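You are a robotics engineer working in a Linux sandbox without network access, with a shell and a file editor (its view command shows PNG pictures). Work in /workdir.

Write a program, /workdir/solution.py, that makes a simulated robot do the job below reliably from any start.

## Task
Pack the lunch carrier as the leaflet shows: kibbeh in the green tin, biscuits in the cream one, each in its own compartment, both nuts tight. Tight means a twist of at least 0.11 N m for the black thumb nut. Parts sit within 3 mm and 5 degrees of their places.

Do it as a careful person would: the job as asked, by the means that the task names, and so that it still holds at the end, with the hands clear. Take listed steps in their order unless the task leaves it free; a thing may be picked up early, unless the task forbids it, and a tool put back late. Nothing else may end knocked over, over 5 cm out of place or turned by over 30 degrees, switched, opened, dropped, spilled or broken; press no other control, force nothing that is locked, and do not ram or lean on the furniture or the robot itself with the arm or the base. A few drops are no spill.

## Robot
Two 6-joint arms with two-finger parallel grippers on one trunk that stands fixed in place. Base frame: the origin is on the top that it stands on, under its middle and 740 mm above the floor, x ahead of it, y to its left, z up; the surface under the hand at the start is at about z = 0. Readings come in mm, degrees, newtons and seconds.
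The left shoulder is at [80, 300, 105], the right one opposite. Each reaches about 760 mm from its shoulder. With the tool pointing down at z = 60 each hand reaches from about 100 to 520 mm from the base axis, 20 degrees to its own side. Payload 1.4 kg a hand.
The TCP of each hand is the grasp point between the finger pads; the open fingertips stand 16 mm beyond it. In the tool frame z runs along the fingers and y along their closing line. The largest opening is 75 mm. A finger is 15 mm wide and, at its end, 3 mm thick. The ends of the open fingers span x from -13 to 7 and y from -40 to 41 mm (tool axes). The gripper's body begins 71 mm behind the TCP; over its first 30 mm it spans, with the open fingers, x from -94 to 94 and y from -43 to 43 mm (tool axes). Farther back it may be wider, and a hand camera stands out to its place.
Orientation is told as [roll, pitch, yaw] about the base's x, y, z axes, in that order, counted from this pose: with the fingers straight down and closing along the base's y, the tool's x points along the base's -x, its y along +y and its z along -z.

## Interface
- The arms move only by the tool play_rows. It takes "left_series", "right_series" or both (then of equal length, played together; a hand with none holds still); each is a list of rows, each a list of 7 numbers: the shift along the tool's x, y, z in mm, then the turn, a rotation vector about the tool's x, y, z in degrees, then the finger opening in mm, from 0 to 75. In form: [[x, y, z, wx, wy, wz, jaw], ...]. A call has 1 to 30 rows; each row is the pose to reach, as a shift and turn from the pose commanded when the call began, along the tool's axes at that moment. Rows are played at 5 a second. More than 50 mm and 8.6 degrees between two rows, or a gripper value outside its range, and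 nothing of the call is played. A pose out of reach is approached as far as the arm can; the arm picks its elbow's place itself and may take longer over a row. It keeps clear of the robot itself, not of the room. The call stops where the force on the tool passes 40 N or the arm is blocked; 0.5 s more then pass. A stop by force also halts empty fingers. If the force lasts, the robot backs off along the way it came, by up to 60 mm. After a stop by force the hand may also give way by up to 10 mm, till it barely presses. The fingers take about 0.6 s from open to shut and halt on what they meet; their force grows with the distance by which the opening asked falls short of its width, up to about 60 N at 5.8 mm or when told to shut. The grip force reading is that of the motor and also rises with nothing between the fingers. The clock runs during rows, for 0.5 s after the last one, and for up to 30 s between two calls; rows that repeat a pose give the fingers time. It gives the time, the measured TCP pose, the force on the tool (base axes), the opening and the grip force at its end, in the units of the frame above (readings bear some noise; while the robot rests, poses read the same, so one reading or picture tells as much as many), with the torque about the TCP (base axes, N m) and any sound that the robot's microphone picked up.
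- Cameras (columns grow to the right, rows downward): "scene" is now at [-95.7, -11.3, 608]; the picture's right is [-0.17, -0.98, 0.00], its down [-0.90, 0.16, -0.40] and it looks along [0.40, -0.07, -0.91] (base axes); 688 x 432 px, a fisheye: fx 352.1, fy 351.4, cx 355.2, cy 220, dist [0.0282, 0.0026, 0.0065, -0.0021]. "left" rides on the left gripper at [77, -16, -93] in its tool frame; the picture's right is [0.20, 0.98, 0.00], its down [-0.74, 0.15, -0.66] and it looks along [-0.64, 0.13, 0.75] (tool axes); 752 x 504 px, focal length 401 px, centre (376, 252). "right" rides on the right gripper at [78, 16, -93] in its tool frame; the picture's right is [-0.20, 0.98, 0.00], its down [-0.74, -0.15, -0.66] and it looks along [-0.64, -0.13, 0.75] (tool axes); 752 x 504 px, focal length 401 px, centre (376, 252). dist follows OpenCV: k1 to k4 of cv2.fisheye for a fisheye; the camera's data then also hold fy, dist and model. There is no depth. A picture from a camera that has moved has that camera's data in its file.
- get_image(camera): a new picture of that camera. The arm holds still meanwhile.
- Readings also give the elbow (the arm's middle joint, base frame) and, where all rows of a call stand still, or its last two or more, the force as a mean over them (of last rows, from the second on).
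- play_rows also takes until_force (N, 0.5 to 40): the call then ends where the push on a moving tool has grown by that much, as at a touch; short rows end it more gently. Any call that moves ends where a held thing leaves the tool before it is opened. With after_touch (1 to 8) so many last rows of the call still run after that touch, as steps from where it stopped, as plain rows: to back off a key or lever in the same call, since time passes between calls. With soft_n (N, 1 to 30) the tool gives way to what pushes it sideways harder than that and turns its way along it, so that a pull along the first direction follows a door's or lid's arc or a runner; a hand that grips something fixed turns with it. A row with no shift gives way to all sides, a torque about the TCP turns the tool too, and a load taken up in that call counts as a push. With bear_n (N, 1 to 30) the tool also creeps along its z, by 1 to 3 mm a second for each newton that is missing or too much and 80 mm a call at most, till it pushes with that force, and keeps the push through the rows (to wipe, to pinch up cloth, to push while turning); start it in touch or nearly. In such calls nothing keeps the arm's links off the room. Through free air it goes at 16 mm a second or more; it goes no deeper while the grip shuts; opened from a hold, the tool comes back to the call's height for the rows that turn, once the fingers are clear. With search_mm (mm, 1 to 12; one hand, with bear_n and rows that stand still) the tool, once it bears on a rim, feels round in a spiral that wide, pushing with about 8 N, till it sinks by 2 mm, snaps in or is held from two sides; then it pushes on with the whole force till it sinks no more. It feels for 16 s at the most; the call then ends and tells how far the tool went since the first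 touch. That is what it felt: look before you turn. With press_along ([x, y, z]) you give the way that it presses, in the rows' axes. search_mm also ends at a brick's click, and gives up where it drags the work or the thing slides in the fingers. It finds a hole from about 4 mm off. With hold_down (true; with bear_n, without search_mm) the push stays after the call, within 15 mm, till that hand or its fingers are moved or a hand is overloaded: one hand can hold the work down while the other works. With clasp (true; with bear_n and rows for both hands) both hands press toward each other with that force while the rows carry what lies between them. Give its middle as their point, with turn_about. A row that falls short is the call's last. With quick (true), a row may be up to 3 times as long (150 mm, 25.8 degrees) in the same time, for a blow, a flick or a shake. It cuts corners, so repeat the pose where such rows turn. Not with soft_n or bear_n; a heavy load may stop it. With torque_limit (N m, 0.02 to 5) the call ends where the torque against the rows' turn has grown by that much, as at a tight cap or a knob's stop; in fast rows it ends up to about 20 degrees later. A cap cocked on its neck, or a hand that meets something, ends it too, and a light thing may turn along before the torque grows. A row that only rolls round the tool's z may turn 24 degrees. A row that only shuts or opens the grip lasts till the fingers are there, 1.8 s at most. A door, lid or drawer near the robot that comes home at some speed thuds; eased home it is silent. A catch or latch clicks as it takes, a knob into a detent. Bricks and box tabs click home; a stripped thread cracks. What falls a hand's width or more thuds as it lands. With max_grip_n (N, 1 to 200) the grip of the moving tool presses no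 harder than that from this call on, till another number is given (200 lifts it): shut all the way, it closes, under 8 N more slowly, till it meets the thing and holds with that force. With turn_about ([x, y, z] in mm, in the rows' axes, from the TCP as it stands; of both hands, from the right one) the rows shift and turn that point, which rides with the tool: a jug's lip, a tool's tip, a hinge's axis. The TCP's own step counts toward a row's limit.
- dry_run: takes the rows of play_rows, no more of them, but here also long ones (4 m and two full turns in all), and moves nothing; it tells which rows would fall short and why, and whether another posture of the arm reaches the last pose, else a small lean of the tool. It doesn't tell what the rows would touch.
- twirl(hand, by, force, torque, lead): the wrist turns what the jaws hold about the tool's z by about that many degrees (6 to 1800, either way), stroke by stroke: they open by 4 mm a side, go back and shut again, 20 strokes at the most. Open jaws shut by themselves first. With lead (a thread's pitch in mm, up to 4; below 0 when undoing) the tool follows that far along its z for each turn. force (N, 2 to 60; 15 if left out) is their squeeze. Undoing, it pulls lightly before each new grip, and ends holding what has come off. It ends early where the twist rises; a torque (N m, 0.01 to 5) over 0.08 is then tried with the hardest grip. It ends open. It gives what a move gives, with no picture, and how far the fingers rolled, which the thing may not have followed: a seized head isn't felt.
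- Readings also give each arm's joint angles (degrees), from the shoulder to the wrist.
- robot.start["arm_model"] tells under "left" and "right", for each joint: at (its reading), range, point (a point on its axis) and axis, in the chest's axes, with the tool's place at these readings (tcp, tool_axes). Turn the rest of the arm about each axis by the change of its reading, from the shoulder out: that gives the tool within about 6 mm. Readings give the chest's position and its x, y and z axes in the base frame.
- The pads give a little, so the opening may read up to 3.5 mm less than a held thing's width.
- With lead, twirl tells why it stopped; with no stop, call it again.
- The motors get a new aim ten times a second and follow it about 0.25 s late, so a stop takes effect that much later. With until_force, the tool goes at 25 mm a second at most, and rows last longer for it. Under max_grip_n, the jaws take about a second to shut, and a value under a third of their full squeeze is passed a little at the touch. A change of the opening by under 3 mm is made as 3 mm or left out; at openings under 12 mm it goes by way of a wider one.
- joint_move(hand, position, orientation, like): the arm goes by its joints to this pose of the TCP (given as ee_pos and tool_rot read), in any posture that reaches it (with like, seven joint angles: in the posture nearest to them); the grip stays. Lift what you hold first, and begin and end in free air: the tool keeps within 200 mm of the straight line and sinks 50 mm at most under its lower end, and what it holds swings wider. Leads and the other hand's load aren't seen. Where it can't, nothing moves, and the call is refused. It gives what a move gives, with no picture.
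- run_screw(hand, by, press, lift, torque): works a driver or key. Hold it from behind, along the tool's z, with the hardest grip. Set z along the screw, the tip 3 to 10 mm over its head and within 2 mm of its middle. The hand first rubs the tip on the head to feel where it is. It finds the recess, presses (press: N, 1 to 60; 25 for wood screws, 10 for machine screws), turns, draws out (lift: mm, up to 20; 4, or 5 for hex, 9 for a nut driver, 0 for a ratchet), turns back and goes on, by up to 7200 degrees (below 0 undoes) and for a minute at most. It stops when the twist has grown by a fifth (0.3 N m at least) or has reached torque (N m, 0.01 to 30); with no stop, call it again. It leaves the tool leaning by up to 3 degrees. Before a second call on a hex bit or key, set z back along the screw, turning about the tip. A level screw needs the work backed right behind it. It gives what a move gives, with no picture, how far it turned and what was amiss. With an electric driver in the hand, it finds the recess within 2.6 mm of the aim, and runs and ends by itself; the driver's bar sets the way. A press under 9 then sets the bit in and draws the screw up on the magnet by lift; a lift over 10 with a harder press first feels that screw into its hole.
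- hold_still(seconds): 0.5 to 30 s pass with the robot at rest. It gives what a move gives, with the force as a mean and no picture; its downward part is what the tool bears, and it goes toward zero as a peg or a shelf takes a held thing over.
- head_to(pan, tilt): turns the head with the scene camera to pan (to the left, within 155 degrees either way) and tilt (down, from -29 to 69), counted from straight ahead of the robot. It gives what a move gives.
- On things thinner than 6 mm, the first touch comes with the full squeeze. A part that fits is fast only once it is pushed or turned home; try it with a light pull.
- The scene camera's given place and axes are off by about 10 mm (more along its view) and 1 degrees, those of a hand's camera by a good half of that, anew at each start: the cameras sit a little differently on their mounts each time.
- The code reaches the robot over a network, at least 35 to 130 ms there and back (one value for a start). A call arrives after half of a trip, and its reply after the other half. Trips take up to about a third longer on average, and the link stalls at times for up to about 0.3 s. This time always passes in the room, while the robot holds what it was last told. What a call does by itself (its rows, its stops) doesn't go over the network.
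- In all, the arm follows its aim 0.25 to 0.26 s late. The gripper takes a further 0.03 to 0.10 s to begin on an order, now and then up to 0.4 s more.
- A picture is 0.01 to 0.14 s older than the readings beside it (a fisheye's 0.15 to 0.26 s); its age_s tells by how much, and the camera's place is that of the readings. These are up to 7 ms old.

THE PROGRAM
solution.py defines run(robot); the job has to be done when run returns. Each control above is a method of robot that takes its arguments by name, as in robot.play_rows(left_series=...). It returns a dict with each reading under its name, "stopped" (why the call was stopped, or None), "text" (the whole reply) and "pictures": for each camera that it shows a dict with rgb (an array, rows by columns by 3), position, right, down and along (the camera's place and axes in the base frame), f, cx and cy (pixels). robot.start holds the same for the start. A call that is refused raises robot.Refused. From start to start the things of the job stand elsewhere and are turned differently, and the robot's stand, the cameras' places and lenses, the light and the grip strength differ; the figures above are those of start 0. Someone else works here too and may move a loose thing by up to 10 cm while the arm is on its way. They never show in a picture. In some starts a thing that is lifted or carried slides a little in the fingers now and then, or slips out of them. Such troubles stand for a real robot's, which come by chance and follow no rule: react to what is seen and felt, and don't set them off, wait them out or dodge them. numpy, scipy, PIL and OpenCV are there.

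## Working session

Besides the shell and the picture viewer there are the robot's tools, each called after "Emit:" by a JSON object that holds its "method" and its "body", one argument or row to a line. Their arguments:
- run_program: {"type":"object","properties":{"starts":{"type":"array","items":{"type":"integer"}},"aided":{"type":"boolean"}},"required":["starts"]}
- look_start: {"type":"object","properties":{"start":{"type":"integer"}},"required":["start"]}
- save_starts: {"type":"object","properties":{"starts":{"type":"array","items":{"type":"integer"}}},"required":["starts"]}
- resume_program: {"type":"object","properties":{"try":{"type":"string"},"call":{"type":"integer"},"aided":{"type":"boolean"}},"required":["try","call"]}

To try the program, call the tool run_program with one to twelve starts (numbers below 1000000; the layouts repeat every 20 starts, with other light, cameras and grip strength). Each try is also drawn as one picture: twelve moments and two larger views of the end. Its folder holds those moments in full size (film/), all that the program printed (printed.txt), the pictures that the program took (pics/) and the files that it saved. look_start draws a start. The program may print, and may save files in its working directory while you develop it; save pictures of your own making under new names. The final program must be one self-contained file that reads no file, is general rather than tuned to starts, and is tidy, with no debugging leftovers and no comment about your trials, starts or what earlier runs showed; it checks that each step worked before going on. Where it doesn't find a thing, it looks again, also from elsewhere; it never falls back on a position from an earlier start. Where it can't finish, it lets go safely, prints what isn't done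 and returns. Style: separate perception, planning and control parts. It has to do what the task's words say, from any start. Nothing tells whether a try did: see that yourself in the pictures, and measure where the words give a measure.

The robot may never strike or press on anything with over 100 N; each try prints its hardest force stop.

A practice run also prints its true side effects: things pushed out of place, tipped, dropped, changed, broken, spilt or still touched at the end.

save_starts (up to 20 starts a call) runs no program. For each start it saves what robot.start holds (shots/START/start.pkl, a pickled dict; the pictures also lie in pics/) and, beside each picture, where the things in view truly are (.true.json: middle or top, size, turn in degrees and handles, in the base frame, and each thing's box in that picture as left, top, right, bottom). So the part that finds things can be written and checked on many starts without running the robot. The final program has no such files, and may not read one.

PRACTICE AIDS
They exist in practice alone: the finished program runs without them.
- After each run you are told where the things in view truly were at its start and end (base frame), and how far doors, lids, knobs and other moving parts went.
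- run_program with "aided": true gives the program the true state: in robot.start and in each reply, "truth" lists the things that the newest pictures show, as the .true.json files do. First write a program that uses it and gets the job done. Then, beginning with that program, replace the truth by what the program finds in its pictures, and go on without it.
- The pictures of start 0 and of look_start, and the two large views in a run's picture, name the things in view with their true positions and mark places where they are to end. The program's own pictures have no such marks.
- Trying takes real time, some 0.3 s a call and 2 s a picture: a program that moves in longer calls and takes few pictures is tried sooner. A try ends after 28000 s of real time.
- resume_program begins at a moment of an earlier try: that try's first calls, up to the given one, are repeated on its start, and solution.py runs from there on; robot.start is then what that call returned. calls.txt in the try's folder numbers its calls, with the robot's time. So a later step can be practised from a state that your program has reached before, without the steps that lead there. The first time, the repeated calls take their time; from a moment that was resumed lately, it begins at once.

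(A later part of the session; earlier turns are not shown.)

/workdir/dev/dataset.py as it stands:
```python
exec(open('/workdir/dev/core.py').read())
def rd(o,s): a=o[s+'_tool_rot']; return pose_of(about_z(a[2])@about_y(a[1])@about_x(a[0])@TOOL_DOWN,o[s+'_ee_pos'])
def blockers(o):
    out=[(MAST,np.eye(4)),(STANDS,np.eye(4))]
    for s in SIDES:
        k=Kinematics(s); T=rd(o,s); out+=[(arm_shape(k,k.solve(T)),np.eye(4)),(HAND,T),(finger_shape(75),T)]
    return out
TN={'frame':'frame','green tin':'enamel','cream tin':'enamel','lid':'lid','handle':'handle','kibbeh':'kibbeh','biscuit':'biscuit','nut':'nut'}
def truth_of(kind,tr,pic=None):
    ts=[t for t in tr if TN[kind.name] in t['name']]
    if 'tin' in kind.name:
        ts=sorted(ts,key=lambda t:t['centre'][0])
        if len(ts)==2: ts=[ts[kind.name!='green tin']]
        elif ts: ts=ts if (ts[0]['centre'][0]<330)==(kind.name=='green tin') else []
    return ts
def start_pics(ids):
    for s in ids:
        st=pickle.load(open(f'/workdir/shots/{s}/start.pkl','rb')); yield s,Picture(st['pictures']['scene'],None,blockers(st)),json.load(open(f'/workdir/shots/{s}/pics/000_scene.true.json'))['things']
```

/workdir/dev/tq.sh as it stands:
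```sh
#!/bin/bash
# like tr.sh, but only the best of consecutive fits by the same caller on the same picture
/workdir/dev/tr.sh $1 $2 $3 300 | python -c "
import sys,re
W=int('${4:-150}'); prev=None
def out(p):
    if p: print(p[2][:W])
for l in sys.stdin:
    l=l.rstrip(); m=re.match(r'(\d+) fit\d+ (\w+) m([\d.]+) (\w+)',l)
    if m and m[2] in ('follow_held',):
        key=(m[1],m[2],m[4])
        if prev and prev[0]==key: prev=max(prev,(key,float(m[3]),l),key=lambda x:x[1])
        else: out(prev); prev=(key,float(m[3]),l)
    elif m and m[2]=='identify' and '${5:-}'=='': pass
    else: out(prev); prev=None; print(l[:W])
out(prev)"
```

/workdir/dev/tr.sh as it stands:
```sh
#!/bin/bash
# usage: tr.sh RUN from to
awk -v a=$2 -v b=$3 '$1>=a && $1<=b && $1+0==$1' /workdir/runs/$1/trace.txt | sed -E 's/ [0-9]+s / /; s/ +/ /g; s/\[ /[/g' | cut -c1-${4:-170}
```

```bash
cd /workdir
python dev/relerr.py 036 nut,handle 2>&1 | tail -12; wc -l runs/036_start26/trace.txt; dev/tq.sh 036_start26 790 1010 130 | head -150
```

```text
26 ('handle', 20.0, np.float64(50.0)) 8 rel [ 0.2 -0.   0.6 -0.2] sd [0.9 0.3 3.3 1. ] held [-0.4  0.5  0.3] frame [-0.6  0.4 -0.4]
26 ('handle', 20.0, np.float64(40.0)) 2 rel [-3.5  2.6  6.2 -0.9] sd [2.2 1.2 2.8 1.7] held [-4.5  2.8  5.9] frame [-1.   0.1 -0.3]
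26 ('handle', 10.0, np.float64(40.0)) 5 rel [-3.1  3.4  6.  -2. ] sd [1.7 1.  2.5 0.8] held [-3.4  2.4  5.5] frame [-0.8 -0.9 -0.1]
26 ('handle', 10.0, np.float64(30.0)) 5 rel [-0.7  2.2  1.9 -2.1] sd [0.7 1.2 2.  1.7] held [-1.5  2.8  1.8] frame [-1.  -0.7  0. ]
26 ('handle', 40.0, np.float64(60.0)) 5 rel [-1.3  0.   0.1 -0.5] sd [0.4 0.6 0.5 0.3] held [-1.5 -3.   0.5] frame [-0.2 -2.9  0.4]
26 ('nut', 10.0, np.float64(50.0)) 18 rel [ 1.4  0.2 -0.9  0. ] sd [1.3 0.6 0.4 0. ] held [ 1.2  0.2 -0.8] frame [-0.   0.1 -0.1]
26 ('nut', 20.0, np.float64(50.0)) 2 rel [ 0.1  0.1 -0.8  0. ] sd [1.9 0.1 0.  0. ] held [ 0.1  1.3 -1.7] frame [ 0.   1.2 -0.9]
1331 runs/036_start26/trace.txt
791 fit515 follow_held m0.84 lid err[3.5 -1.4 0.4] t0.7/1
791 fit516 measure m0.65 frame err[1.3 -0.6 1.8] y-0.5 t0.1/0 biscuit err[5.8 -4. 1.8] t0.1/0
794 descend left 2.5 err[1. -0.1 2.5 -0. 0. -0.1]
796 fit517 follow_held m0.85 lid err[3.4 -0.7 1.3] t0.1/1
796 fit518 measure m0.66 frame err[1.3 -0.2 2.1] y-0.5 t0.2/0 biscuit err[5.8 -3.6 2.1] t0.2/0
804 descend left 1.6 err[0.9 0.4 1.6 0.5 -0.3 -0. ]
804 insert True [0.5 1.1 17.2]
808 fit519 measure m0.81 frame err[0.9 -0.5 1.3] y-0.5 t0.1/0 lid err[2.4 -1.2 -0. ] t0.2/1
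808 accept True [-0.1 1.4 -0.3 -0.1 0.1 0.1]
809 advance handle
809 choose left lean24 cost3.5 at[316.1 -133.7 39.4]
815 fit520 examine m0.80 handle err[0.2 -2.4 5.1] y0.1 t1.0/0
815 choose left lean24 cost3.1 at[315.2 -135.4 40.1]
818 fit525 examine m0.79 handle err[0.1 -1.4 5.7] y0.3 t0.3/0
828 descend left -0.7 err[-0.7 0.9 -0.7 0.3 -0.1 -0.1]
829 grip jaw0 gap14.8 f51.4
832 fit526 follow_held m0.80 handle err[0.1 0.9 7. ] y-0.3 t0.7/1
832 seat [0. 0. 92.] heading1
835 fit528 follow_held m0.67 handle err[-0.9 0.6 0.4] y-1.1 t0.9/1
835 fit535 measure m0.78 frame err[-0.8 0. -0.9] y-0.3 t0.2/0 lid err[-0.9 -1.8 -2.1] t0.1/1
838 fit536 follow_held m0.73 handle err[0.7 0.2 0.5] y-0.5 t1.3/1
838 fit544 measure m0.86 frame err[-0.2 -0. -0.2] y-0.3 t0.3/0 lid err[-0.1 -1.6 -1.3] t0.1/1
841 descend left 1.6 err[0.2 0.6 1.6 -0.1 0.2 -0. ]
843 fit545 follow_held m0.71 handle err[0.4 0.5 -0. ] y0.6 t0.5/1
843 fit553 measure m0.81 frame err[0.3 1.2 -0.2] y-0.1 t0.4/0 lid err[0.3 -0.1 -1.4] t0.3/1
843 TRIAL handle rub [-0.4 2.7 0. ] 0.7
851 descend left 7.1 err[-0.2 -0.5 7.1 -0.6 -0.5 0.1]
855 descend left 1.0 err[0. -1.3 1. 0. 0. -0.1]
855 rub True err[0. -1.3 1. 0. 0. -0.1]
857 fit554 follow_held m0.68 handle err[0.4 1.1 -0.3] y0.6 t0.5/1
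857 fit562 measure m0.85 frame err[0.2 1.5 -0.4] y-0.0 t0.3/0 lid err[-0.2 0. -1.7] t0.1/1
857 RESULT handle True left7.1 True local [-1.4 0.2 105.4] swing [0.4 0.6] frame [-0.1 0.6 0.1] true [132.0]
860 fit563 follow_held m0.70 handle err[-0.3 0.6 0.2] y0.3 t0.8/1
860 fit571 measure m0.83 frame err[-0.3 0.5 -0.3] y-0.2 t0.3/0 lid err[-0.5 -1. -1.6] t0.1/1
864 descend left -1.0 err[-0.3 0.3 -1. 0.1 0. 0.1]
866 fit574 follow_held m0.70 handle err[-0.1 0.5 0.1] y-0.4 t0.7/1
866 fit580 measure m0.80 frame err[0.2 0.3 -0.2] y-0.2 t0.3/0 lid err[-0. -1.1 -1.5] t0.1/1
866 TRIAL handle builtin [-2.3 -1.3 0. ] -0.7
872 descend left 7.4 err[-0.2 -0.6 7.4 -0.1 -0.1 -0.1]
873 !! {'stopped': 'stopped in row 3 (left hand): it sank and bears again, or is held from two sides; the commanded pose is now th
873 SEARCH time_s: 1207.9 | left_ee_pos: [290.4, 186.1, 149.1] | left_tool_rot: [1.0, -23.5, -85.7] | left_force: [0.2, -0.3, 2.4]
875 fit585 follow_held m0.48 handle err[0.7 -1.2 6.5] y-1.5 t6.0/8
875 fit608 measure m0.72 frame err[0.2 1.1 -0.9] y-0.2 t0.7/0 lid err[0.2 0.1 -1.1] t0.5/0
875 RESULT handle False left7.4 True local [5. -2.7 101.8] swing [9.8 6.6] frame [-0.3 0.3 -0. ] true [121.0]
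878 fit615 follow_held m0.49 handle err[0.7 4.8 3.7] y-3.6 t11.5/8
878 fit636 measure m0.83 frame err[0.3 0.8 -0.8] y-0.1 t0.6/0 lid err[0.5 -0.2 -0.9] t0.5/0
878 TROUBLE seat Trouble('the handle has slid in the fingers')
878 recover Trouble('the handle has slid in the fingers')
880 fit643 follow_held m0.49 handle err[-0.2 4.7 11. ] y-2.6 t11.9/9
880 advance handle
880 seat [0. 0. 92.] heading4
883 fit670 follow_held m0.57 handle err[1.1 7.4 8.8] y-0.7 t6.9/10
883 fit672 measure m0.73 frame err[-0.5 0.7 -0.3] y-1.5 t0.3/0 lid err[-0. -0.2 -1.2] t0.5/0
886 fit675 follow_held m0.50 handle err[1. 4. 6.4] y-3.0 t5.1/12
886 fit700 measure m0.77 frame err[-1. -1.1 0.1] y-1.3 t0.3/0 lid err[-0.5 -2. -0.6] t0.5/0
886 TROUBLE seat Trouble('the handle has slid in the fingers')
886 recover Trouble('the handle has slid in the fingers')
888 fit704 follow_held m0.52 handle err[0.2 4.2 8. ] y-2.6 t1.1/12
888 advance handle
888 seat [0. 0. 92.] heading4
891 fit734 follow_held m0.54 handle err[-0.1 4.4 5.5] y-4.0 t5.1/13
891 fit736 measure m0.74 frame err[-0.1 1.1 -0.6] y-0.5 t0.8/0 lid err[-0.3 -0.7 -1.4] t0.5/0
894 fit738 follow_held m0.50 handle err[1. 2.9 3.1] y-3.2 t4.1/12
894 fit764 measure m0.81 frame err[0.1 1.2 -0.3] y-0.6 t0.8/0 lid err[-0. 0.5 -1.2] t0.6/0
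896 descend left 0.3 err[-2.2 -1.1 0.3 -0.5 0.7 -0.2]
898 fit773 follow_held m0.51 handle err[1.2 8.1 7.1] y-2.4 t12.5/9
898 fit792 measure m0.79 frame err[0.8 2.4 -0.1] y-0.6 t0.8/0 lid err[0.6 2.3 -1. ] t0.7/0
898 TROUBLE seat Trouble('the handle has slid in the fingers')
898 recover Trouble('the handle has slid in the fingers')
901 fit798 follow_held m0.51 handle err[1.3 6.5 8.2] y-0.2 t3.6/10
901 advance handle
901 seat [0. 0. 92.] heading-176
905 fit825 follow_held m0.50 handle err[-3. 0.5 1.8] y-1.0 t8.0/17
905 fit847 measure m0.82 frame err[-1.3 2.5 -0.1] y0.4 t0.4/0 lid err[-1.1 2.1 -0.9] t0.7/0
905 TROUBLE seat Trouble('the handle has slid in the fingers')
905 recover Trouble('the handle has slid in the fingers')
908 fit848 follow_held m0.50 handle err[-2.4 1.5 -0.7] y-0.8 t9.5/17
908 advance handle
908 seat [0. 0. 92.] heading3
912 fit859 follow_held m0.47 handle err[1.9 2.2 0.8] y-1.6 t4.9/11
912 fit883 measure m0.83 frame err[-1.1 0.4 -0.4] y1.2 t0.5/0 lid err[-0.6 -0.8 -0.9] t0.7/0
916 descend left 2.3 err[-1.6 0. 2.3 0.2 0.5 0.3]
918 fit884 follow_held m0.51 handle err[3. 2.2 -1.2] y-1.0 t1.2/10
918 fit892 measure m0.82 frame err[-0.7 0.7 -0.1] y1.2 t0.5/0 lid err[-0.1 -0.5 -0.8] t0.6/0
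921 descend left 1.0 err[-0.2 0.7 1. 0.2 0.1 -0.2]
923 fit897 follow_held m0.52 handle err[2.1 2.3 0.8] y-1.0 t3.6/9
923 fit920 measure m0.84 frame err[-1.1 0.6 0.1] y1.0 t0.6/0 lid err[-0.6 -0.5 -0.7] t0.7/0
925 descend left 1.0 err[-0.3 -0.9 1. -0.8 -0.2 -0.4]
927 fit923 follow_held m0.50 handle err[2.1 3.7 3. ] y-1.2 t3.1/10
927 fit948 measure m0.83 frame err[-1.2 0.6 0. ] y0.9 t0.5/0 lid err[-0.7 -0.5 -0.9] t0.7/0
929 descend left 1.1 err[-1.4 0.9 1.1 -0.5 0.2 0.1]
931 fit951 follow_held m0.53 handle err[0.4 1.9 2.1] y-4.4 t2.5/9
931 fit957 measure m0.83 frame err[-1.1 0.8 0.2] y0.8 t0.7/0 lid err[-0.4 -0.4 -0.9] t0.7/0
934 descend left 0.3 err[1. -0.2 0.3 0.3 -0.2 0. ]
940 descend left 9.5 err[-1. 0.5 9.5 0.1 -0.2 0.1]
944 rub False err[-3. 3.4 9. 0.7 0.6 0.5]
944 insert False [1.9 -4.6 28.1]
947 fit962 follow_held m0.51 handle err[-0.2 1.6 -1.5] y-4.4 t4.5/12
947 fit985 measure m0.83 frame err[-1.1 0.9 0.7] y0.8 t0.8/0 lid err[-0.4 -0.3 -0.5] t0.7/0
947 TROUBLE seat Trouble('the handle has slid in the fingers')
947 recover Trouble('the handle has slid in the fingers')
950 fit991 follow_held m0.49 handle err[0.4 -0.3 -2.3] y-3.4 t2.3/12
950 advance handle
950 set_down
953 fit1016 follow_held m0.48 handle err[1.5 -0.4 2.6] y-1.5 t5.3/12
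962 descend left -0.7 err[0.2 0.2 -0.7 -0.1 0.1 -0.2]
965 advance handle
965 choose right lean49 cost6.4 at[153.6 129.1 34.3]
970 fit1040 examine m0.66 handle err[-0.3 4.2 0.5] y1.0 t4.8/0
970 fit1041 examine m0.72 handle err[-0. -0. 1.4] y1.6 t6.8/0
970 fit1042 examine m0.72 handle err[-0.4 2.5 1.4] y0.7 t1.3/0
970 fit1043 examine m0.64 handle err[0.2 -3.5 2.1] y2.1 t8.5/0
970 fit1044 examine m0.77 handle err[-0.5 -0.2 2.6] y0.3 t0.1/0
970 choose right lean44 cost5.5 at[155.5 129.8 29.6]
973 fit1046 examine m0.79 handle err[-0.8 -0.3 3.1] y0.1 t0.3/0
982 descend left -0.6 err[0.1 -0.7 -0.6 -0.2 0. -0.2]
983 grip jaw0 gap14.8 f50.8
986 fit1049 follow_held m0.67 handle err[0.9 0.5 2.5] y0.8 t0.8/2
986 seat [0. 0. 92.] heading179
989 fit1057 follow_held m0.65 handle err[4.1 -0.7 -0.5] y-0.1 t0.5/1
989 fit1063 measure m0.83 frame err[2.9 -0.3 -0.6] y0.4 t0.5/0 lid err[2.4 -0.1 -0.7] t0.3/0
992 fit1064 follow_held m0.71 handle err[0.7 -1.4 0. ] y-0.1 t0.7/1
992 fit1072 measure m0.92 frame err[1. 0.2 0.1] y0.5 t0.6/0 lid err[0.3 0.4 -0. ] t0.4/0
995 descend left -2.4 err[-0. 0. -2.4 0.2 -0.1 -0. ]
997 fit1073 follow_held m0.70 handle err[2.4 -1.5 1.7] y0.4 t0.8/2
997 fit1081 measure m0.89 frame err[2.8 -0.2 0.8] y0.3 t0.5/0 lid err[2.2 -0.1 0.8] t0.6/0
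1001 descend left -0.3 err[-0.2 0.3 -0.3 -0.3 0.2 0.3]
1003 fit1083 follow_held m0.73 handle err[3.1 -1.9 -0.3] y-0.6 t2.1/1
1003 fit1090 measure m0.90 frame err[3.1 -0.8 0.4] y0.4 t0.6/0 lid err[2.2 -0.7 0.3] t0.5/0
```

```bash
cd /workdir; dev/tq.sh 036_start26 1003 1700 120 | grep -v "fit[0-9]* \(measure\|follow_held\)" | head -170
```

```text
1012 descend left 0.1 err[0.3 -0.8 0.1 -0.3 0. -0.1]
1020 descend left 5.4 err[-0.5 0.5 5.4 0. 0.1 0. ]
1020 insert True [1.3 0.5 13.2]
1024 accept True [-0.1 -0.5 1.6 -0.6 -0.6 0.4]
1025 advance nut
1025 choose left lean15 cost2.2 at[148.8 -73. 12.6]
1031 fit1101 examine m0.89 nut err[0.2 -5.1 3. ] t1.4/0
1031 fit1102 follow m0.86 nut err[2. -7.1 1.7] t1.6/0
1031 choose left lean15 cost1.8 at[153.2 -77.1 13. ]
1034 fit1103 examine m0.80 nut err[1.7 -4.3 3.6] t1.1/0
1041 descend left -1.4 err[0.2 -0.1 -1.4 -0.2 0.1 -0. ]
1042 grip jaw0 gap24.8 f51.1
1045 seat [78. 0. 103.9] heading54
1050 descend left 1.7 err[0.5 -0.2 1.7 -0.1 -0.1 0.2]
1052 TRIAL nut rub [-2. 1.8 0. ] -0.0
1061 descend left 6.2 err[0.2 0.2 6.2 -0.2 -0.1 -0.2]
1065 rub False err[0.9 -0.5 6.2 -0.3 -0.4 -0.2]
1067 RESULT nut True left6.2 False local [-0.6 -1.1 110.6] swing [0.3 0.7] frame [-0.3 0.5 0.2] true [122.0]
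1073 descend left 0.3 err[-1.2 1.2 0.3 0.4 0.1 -0.1]
1078 descend left 0.6 err[0.1 -0.7 0.6 0.1 0. -0.2]
1080 TRIAL nut builtin [0.1 2.7 0. ] -0.0
1088 descend left 6.2 err[-0.5 -0.4 6.2 -0.3 -0.3 0. ]
1089 SEARCH time_s: 1565.7 | left_ee_pos: [301.6, 110.0, 135.9] | left_tool_rot: [-2.5, -19.3, -30.5] | left_force: [-3.
1091 RESULT nut False left6.2 False local [-2.2 -0.4 111.1] swing [0.3 0.2] frame [-0.1 2.8 0.1] true [121.0]
1097 descend left 0.5 err[0.3 -0.2 0.5 0.2 -0.2 0.1]
1103 descend left 1.4 err[-0.1 -0. 1.4 0.1 0.2 -0. ]
1115 descend left -0.3 err[0.2 -0.2 -0.3 0.1 0.2 -0.2]
1117 insert True [0.4 0.8 -0.7]
1121 accept True [0.2 0.2 -0.8 0.3 0.1 -0.1]
1122 advance nut
1122 choose left lean15 cost2.2 at[226. -122.1 19.7]
1125 fit1128 examine m0.89 nut err[1. -4.5 2.6] t1.6/0
1125 choose left lean15 cost1.9 at[225. -119.5 20.6]
1128 fit1129 examine m0.87 nut err[0.3 -4.3 3.6] t0.9/0
1136 descend left -0.4 err[-0.5 -0.4 -0.4 -0.2 -0.2 -0.1]
1137 grip jaw0 gap24.6 f51.6
1140 seat [-78. 0. 103.9] heading60
1147 descend left 0.7 err[-0.3 0.7 0.7 -0. 0.1 -0.2]
1149 TRIAL nut rub [1.2 -2.4 0. ] -0.0
1157 descend left 7.1 err[-0.6 0.4 7.1 -0.1 -0.2 0.3]
1161 rub False err[0.5 -0.2 7.7 0. -0.7 0.1]
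1163 RESULT nut True left7.1 False local [2.6 2.1 111.7] swing [0.3 0.5] frame [-0.4 -0.4 0. ] true [122.0, 113.0]
1169 descend left 0.6 err[0.3 0.6 0.6 -0.2 0.1 0. ]
1171 TRIAL nut builtin [0.5 2.6 0. ] -0.0
1178 descend left 6.9 err[-0.4 -0.6 6.9 0. -0.6 -0.1]
1179 SEARCH time_s: 1678.1 | left_ee_pos: [285.3, 272.7, 135.5] | left_tool_rot: [1.4, -19.7, -26.2] | left_force: [-0.1
1181 RESULT nut False left6.9 False local [-4.8 -1.3 109.9] swing [0.5 0.4] frame [-0.9 0.6 -0.4] true [121.0, 117.0]
1188 descend left -0.4 err[-0.1 -0.3 -0.4 -0.1 0.1 -0.1]
1199 descend left 0.5 err[-0.4 -0.4 0.5 -0.2 -0.2 0.1]
1201 insert True [0.2 0.3 0.4]
1205 accept True [0. 0.1 -0.5 0.1 -0.1 0.1]
1206 approach fasten
1209 measure h6.20 y0.7 z103.6 off[-6.3 -12.6 16.8] black[302.0, 112.0, 113.0]y123.0 lunch[293.0, 190.0, 56.0]y-83.0
1211 descend left -0.9 err[-0.7 0.2 -0.9 0.2 0.2 0.3]
1213 measure h6.20 y0.1 z103.3 off[-0.4 -1.1 9.3] black[302.0, 112.0, 113.0]y123.0 lunch[293.0, 190.0, 56.0]y-83.0
1217 descend left -0.0 err[0.1 0.9 -0. -0.2 -0.2 0.1]
1221 measure h6.20 y-0.2 z103.9 off[-1.3 0.6 -0.6] black[302.0, 112.0, 113.0]y123.0 lunch[293.0, 190.0, 56.0]y-83.0
1221 approach left lean15 x16 lags [-1.1 1.2 0.7 -0. 0.3 0. ] [-0.6 0.2 0.7 0.3 0.4 0.2]
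1223 grip jaw0 gap24.2 f51.2
1224 stroke False 0.07 M[-0.14, -0.13, 0.04] F[-2.5, 1.4, 0.0]
1228 measure h5.87 y-0.2 z103.7 off[0.6 0.6 0.9] black[302.0, 112.0, 113.0]y3.0 lunch[293.0, 190.0, 56.0]y-84.0
1229 grip jaw0 gap24.0 f51.0
1230 stroke False 0.07 M[-0.05, -0.14, 0.09] F[-0.2, -2.4, 1.1]
1234 measure h5.53 y-0.1 z103.3 off[0.1 0.2 1.5] black[302.0, 112.0, 113.0]y-117.0 lunch[293.0, 190.0, 56.0]y-84.0
1235 grip jaw0 gap24.0 f50.8
1236 stroke False 0.07 M[0.16, -0.09, 0.06] F[-3.4, -0.7, -0.4]
1240 measure h5.20 y0.2 z102.6 off[0.3 -0.2 0.8] black[303.0, 112.0, 112.0]y123.0 lunch[294.0, 189.0, 56.0]y-83.0
1241 grip jaw0 gap24.2 f51.0
1242 stroke False 0.07 M[-0.14, 0.05, 0.06] F[-1.6, 1.1, 0.2]
1246 measure h4.87 y0.6 z102.5 off[-0. 0.3 -0.2] black[303.0, 111.0, 112.0]y3.0 lunch[293.0, 189.0, 56.0]y-83.0
1247 grip jaw0 gap24.2 f51.0
1248 stroke False 0.07 M[0.29, 0.36, 0.01] F[0.2, -1.3, 0.0]
1252 measure h4.53 y0.1 z102.2 off[0.2 0.5 0.3] black[303.0, 111.0, 112.0]y-117.0 lunch[293.0, 188.0, 56.0]y-83.0
1253 grip jaw0 gap24.2 f51.0
1254 stroke False 0.07 M[-0.16, -0.14, 0.05] F[-2.3, 1.1, -0.7]
1258 measure h4.20 y-0.4 z101.8 off[0. 0.5 0.5] black[303.0, 110.0, 111.0]y123.0 lunch[293.0, 188.0, 56.0]y-83.0
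1259 grip jaw0 gap24.2 f50.7
1260 stroke False 0.07 M[0.15, 0.3, 0.01] F[-0.3, -1.9, 0.3]
1264 measure h3.87 y0.2 z101.6 off[0.1 0.1 0.8] black[303.0, 110.0, 111.0]y3.0 lunch[293.0, 188.0, 56.0]y-83.0
1265 grip jaw0 gap24.2 f51.0
1266 stroke False 0.07 M[0.04, -0.07, 0.02] F[-2.2, 0.3, -0.7]
1270 measure h3.54 y-0.2 z101.3 off[-0.3 1. 1.1] black[303.0, 110.0, 111.0]y-117.0 lunch[293.0, 187.0, 56.0]y-83.0
1272 grip jaw0 gap24.2 f50.9
1273 stroke False 0.07 M[0.12, 0.41, 0.01] F[0.2, 0.0, -0.3]
1277 measure h3.20 y0.1 z100.8 off[0.3 0. 1.3] black[302.0, 109.0, 110.0]y123.0 lunch[293.0, 186.0, 56.0]y-83.0
1278 grip jaw0 gap24.0 f51.6
1279 stroke False 0.07 M[0.2, 0.3, 0.05] F[-0.3, -0.9, 0.0]
1283 measure h2.87 y-0.3 z100.6 off[-0.5 1. 0.9] black[302.0, 108.0, 110.0]y3.0 lunch[292.0, 186.0, 56.0]y-83.0
1285 grip jaw0 gap24.2 f51.2
1286 stroke False 0.07 M[0.23, 0.39, 0.06] F[-0.6, -0.9, -1.4]
1290 measure h2.54 y1.0 z100.1 off[-1.7 -0.4 0.7] black[302.0, 107.0, 110.0]y-117.0 lunch[292.0, 185.0, 56.0]y-83.0
1292 grip jaw0 gap24.2 f50.9
1293 stroke False 0.07 M[-0.05, 0.24, 0.06] F[-2.2, 0.3, -0.2]
1297 measure h2.20 y-0.1 z100.2 off[-0. 1.2 0.3] black[302.0, 106.0, 109.0]y123.0 lunch[292.0, 184.0, 56.0]y-82.0
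1299 grip jaw0 gap24.2 f51.4
1300 stroke False 0.07 M[0.24, 0.26, 0.05] F[0.5, -2.5, 1.2]
1304 measure h1.87 y-0.2 z99.6 off[-1.4 1.1 0.9] black[302.0, 105.0, 109.0]y3.0 lunch[291.0, 182.0, 56.0]y-82.0
1306 grip jaw0 gap24.2 f50.6
1307 stroke False 0.07 M[0.12, -0.17, 0.03] F[-4.0, 0.8, -0.2]
1311 measure h1.54 y0.1 z99.3 off[0.7 -0. 0.3] black[301.0, 105.0, 109.0]y-117.0 lunch[291.0, 182.0, 56.0]y-83.0
1312 grip jaw0 gap24.2 f50.9
1313 stroke False 0.07 M[-0.2, -0.24, 0.02] F[-3.1, -0.4, -0.7]
1317 measure h1.20 y0.0 z99.1 off[0.1 0.4 0.6] black[301.0, 105.0, 108.0]y123.0 lunch[291.0, 182.0, 56.0]y-83.0
1318 approach fasten
1321 measure h6.20 y-1.0 z102.1 off[1.3 -1. 28.1] black[281.0, 259.0, 113.0]y-148.0 lunch[291.0, 182.0, 56.0]y-83.0
1326 descend left -0.8 err[0.4 -0.2 -0.8 0.1 -0.1 -0.1]
1328 measure h6.20 y0.2 z101.9 off[-0.3 0.5 9.4] black[281.0, 259.0, 113.0]y-148.0 lunch[291.0, 182.0, 56.0]y-83.0
1332 descend left 0.1 err[0.3 -0.5 0.1 0.1 0.1 0.1]
1336 measure h6.20 y-0.0 z102.5 off[-0.8 -0.8 0.1] black[281.0, 259.0, 113.0]y-148.0 lunch[291.0, 182.0, 56.0]y-83.0
1336 approach left lean15 x16 lags [-1.9 0.5 1.3 -0. 0.4 -0. ] [-0.8 -0.1 0.5 -0. 0.4 0.2]
1337 grip jaw0 gap24.6 f51.0
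1338 stroke False 0.07 M[-0.12, -0.16, 0.09] F[0.0, -0.5, -0.7]
1342 measure h5.87 y1.4 z102.5 off[2.9 2.3 -0.2] black[280.0, 261.0, 113.0]y92.0 lunch[291.0, 183.0, 56.0]y-82.0
1344 grip jaw0 gap24.6 f50.8
1345 stroke False 0.07 M[0.01, -0.12, 0.04] F[-2.4, -0.3, -0.7]
1349 measure h5.53 y-0.2 z101.8 off[2.1 0.2 0.2] black[280.0, 262.0, 113.0]y-28.0 lunch[291.0, 185.0, 56.0]y-82.0
1351 grip jaw0 gap24.6 f51.3
1352 stroke False 0.07 M[0.01, 0.22, 0.04] F[0.6, 0.7, -0.9]
1356 measure h5.20 y0.6 z101.5 off[1.7 0.5 -0.1] black[280.0, 263.0, 112.0]y-148.0 lunch[291.0, 186.0, 56.0]y-82.0
1358 grip jaw0 gap24.6 f51.6
1359 stroke False 0.07 M[-0.11, -0.18, 0.06] F[-3.3, 0.2, -0.1]
1363 measure h4.87 y-0.2 z101.1 off[2. 2.7 -0.1] black[278.0, 264.0, 112.0]y92.0 lunch[290.0, 187.0, 56.0]y-81.0
1365 grip jaw0 gap24.6 f50.8
1366 stroke False 0.07 M[-0.03, -0.18, 0.0] F[-2.9, 1.6, 1.1]
1370 measure h4.54 y0.3 z100.9 off[0.9 1.3 0.2] black[278.0, 265.0, 112.0]y-29.0 lunch[290.0, 187.0, 56.0]y-81.0
1372 grip jaw0 gap24.6 f50.7
1373 stroke False 0.07 M[-0.06, 0.0, 0.05] F[-2.1, 1.4, 0.7]
1377 measure h4.20 y0.3 z100.7 off[1.8 0.5 0.2] black[277.0, 265.0, 111.0]y-149.0 lunch[290.0, 188.0, 56.0]y-81.0
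1379 grip jaw0 gap24.6 f51.5
1380 stroke False 0.07 M[-0.04, -0.1, 0.06] F[-0.4, 0.6, -0.7]
1384 measure h3.87 y0.0 z100.5 off[1.7 -0.1 0.1] black[278.0, 266.0, 111.0]y91.0 lunch[290.0, 189.0, 56.0]y-81.0
1386 grip jaw0 gap24.6 f51.2
1387 stroke False 0.07 M[-0.08, -0.23, 0.02] F[-2.5, 0.3, -0.5]
1391 measure h3.54 y-0.1 z99.9 off[1.7 1.5 0.1] black[277.0, 267.0, 111.0]y-29.0 lunch[289.0, 190.0, 56.0]y-81.0
1393 grip jaw0 gap24.6 f51.4
1394 stroke False 0.07 M[-0.06, -0.03, 0.05] F[-1.3, 2.0, 0.0]
1398 measure h3.21 y0.8 z99.8 off[2.2 1.3 -0.1] black[276.0, 268.0, 110.0]y-150.0 lunch[289.0, 191.0, 56.0]y-80.0
1400 grip jaw0 gap24.6 f51.0
1401 stroke False 0.07 M[0.17, 0.41, 0.04] F[-1.2, -1.2, 1.5]
1405 measure h2.87 y0.2 z99.3 off[2.3 -0.2 0.8] black[275.0, 268.0, 110.0]y90.0 lunch[289.0, 191.0, 56.0]y-80.0
1407 grip jaw0 gap24.6 f51.0
1408 stroke False 0.07 M[-0.04, 0.15, 0.04] F[-2.3, -0.9, 0.3]
1412 measure h2.54 y0.1 z99.1 off[2.1 -0.1 -0.5] black[275.0, 269.0, 110.0]y-30.0 lunch[289.0, 192.0, 56.0]y-80.0
1414 grip jaw0 gap24.6 f50.8
1415 stroke False 0.07 M[0.08, 0.12, 0.05] F[-1.9, 0.3, -0.5]
1419 measure h2.21 y-0.0 z98.7 off[1.5 1.2 0.5] black[275.0, 270.0, 109.0]y-151.0 lunch[288.0, 193.0, 56.0]y-80.0
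1421 grip jaw0 gap24.4 f51.4
1422 stroke False 0.07 M[-0.08, 0.14, 0.04] F[0.1, 2.3, -1.1]
1426 measure h1.87 y-0.2 z98.5 off[1.7 0.8 0.4] black[275.0, 270.0, 109.0]y89.0 lunch[288.0, 194.0, 56.0]y-80.0
1428 grip jaw0 gap24.6 f51.1
1429 stroke False 0.07 M[-0.07, -0.06, 0.04] F[-2.3, 2.8, 0.3]
1433 measure h1.54 y0.0 z98.0 off[1.7 1.4 0.3] black[274.0, 271.0, 109.0]y-31.0 lunch[288.0, 194.0, 56.0]y-80.0
1435 grip jaw0 gap24.4 f51.5
1436 stroke False 0.07 M[-0.07, -0.27, 0.03] F[-3.7, 0.4, -0.6]
1440 measure h1.21 y0.1 z97.6 off[1.7 0.6 -0.1] black[274.0, 271.0, 108.0]y-152.0 lunch[288.0, 194.0, 56.0]y-80.0
1442 grip jaw0 gap24.4 f51.3
1443 stroke False 0.07 M[-0.17, -0.09, 0.03] F[-3.8, 0.8, 0.4]
1447 measure h0.88 y0.6 z97.3 off[2.3 0.8 0.2] black[273.0, 272.0, 108.0]y87.0 lunch[287.0, 196.0, 56.0]y-79.0
1449 grip jaw0 gap24.4 f51.1
1450 stroke False 0.07 M[0.11, -0.05, 0.09] F[-1.9, 0.2, 0.0]
1454 measure h0.54 y0.4 z96.9 off[2.5 1.6 -0.1] black[272.0, 273.0, 108.0]y-33.0 lunch[287.0, 196.0, 56.0]y-79.0
1456 grip jaw0 gap24.4 f51.1
1457 stroke False 0.07 M[-0.15, -0.24, 0.03] F[-2.3, 1.7, -0.3]
1461 measure h0.21 y0.2 z96.5 off[0.4 0.5 -0.3] black[273.0, 274.0, 107.0]y-154.0 lunch[287.0, 197.0, 56.0]y-79.0
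1462 grip jaw0 gap24.4 f51.0
1463 !! {'stopped': 'stopped in row 6 (left hand): the torque grew by the amount asked; the commanded pose is now the me
1463 stroke True 0.07 M[-0.19, 0.07, 0.0] F[0.6, 1.7, 0.3]
1467 measure h0.10 y0.5 z96.6 off[1.5 -0. 0.5] black[272.0, 274.0, 107.0]y166.0 lunch[287.0, 198.0, 56.0]y-79.0
1468 approach fasten
1471 measure h1.20 y-0.1 z98.6 off[0.6 -1.1 27.2] black[302.0, 121.0, 108.0]y126.0 lunch[287.0, 198.0, 56.0]y-79.0
```

```bash
cd /workdir; for d in runs/036_*; do echo "== $d $(grep -c . $d/trace.txt)"; awk '/advance biscuit/{exit} /TROUBLE|recover|set_down|search/{print}' $d/trace.txt | grep -v recover | cut -c1-140 | head -12; done
```

```text
== runs/036_start21 379
76 151s set_down 
346 500s set_down 
425 634s TROUBLE advance Trouble('the cream tin lies otherwise than it seemed')
== runs/036_start23 372
76 171s set_down 
351 585s set_down 
== runs/036_start24 766
== runs/036_start26 1331
== runs/036_start27 468
144 240s TROUBLE advance Trouble('the kibbeh has moved')
201 334s TROUBLE advance Trouble('the kibbeh is not where it was')
== runs/036_start29 399
157 276s set_down 
351 559s set_down 
374 626s TROUBLE advance Trouble('the kibbeh lies otherwise than it seemed')
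== runs/036_start30 409
== runs/036_start31 383
== runs/036_start35 426
59 132s TROUBLE advance Trouble('the green tin is not where it was')
164 333s set_down 
355 664s set_down 
== runs/036_start36 353
== runs/036_start37 596
308 554s set_down 
329 608s TROUBLE advance Trouble('the kibbeh lies otherwise than it seemed')
361 677s TROUBLE seat Trouble('the kibbeh has slid in the fingers')
== runs/036_start39 355
144 263s TROUBLE advance Trouble('the kibbeh lies otherwise than it seemed')
326 605s set_down 
```

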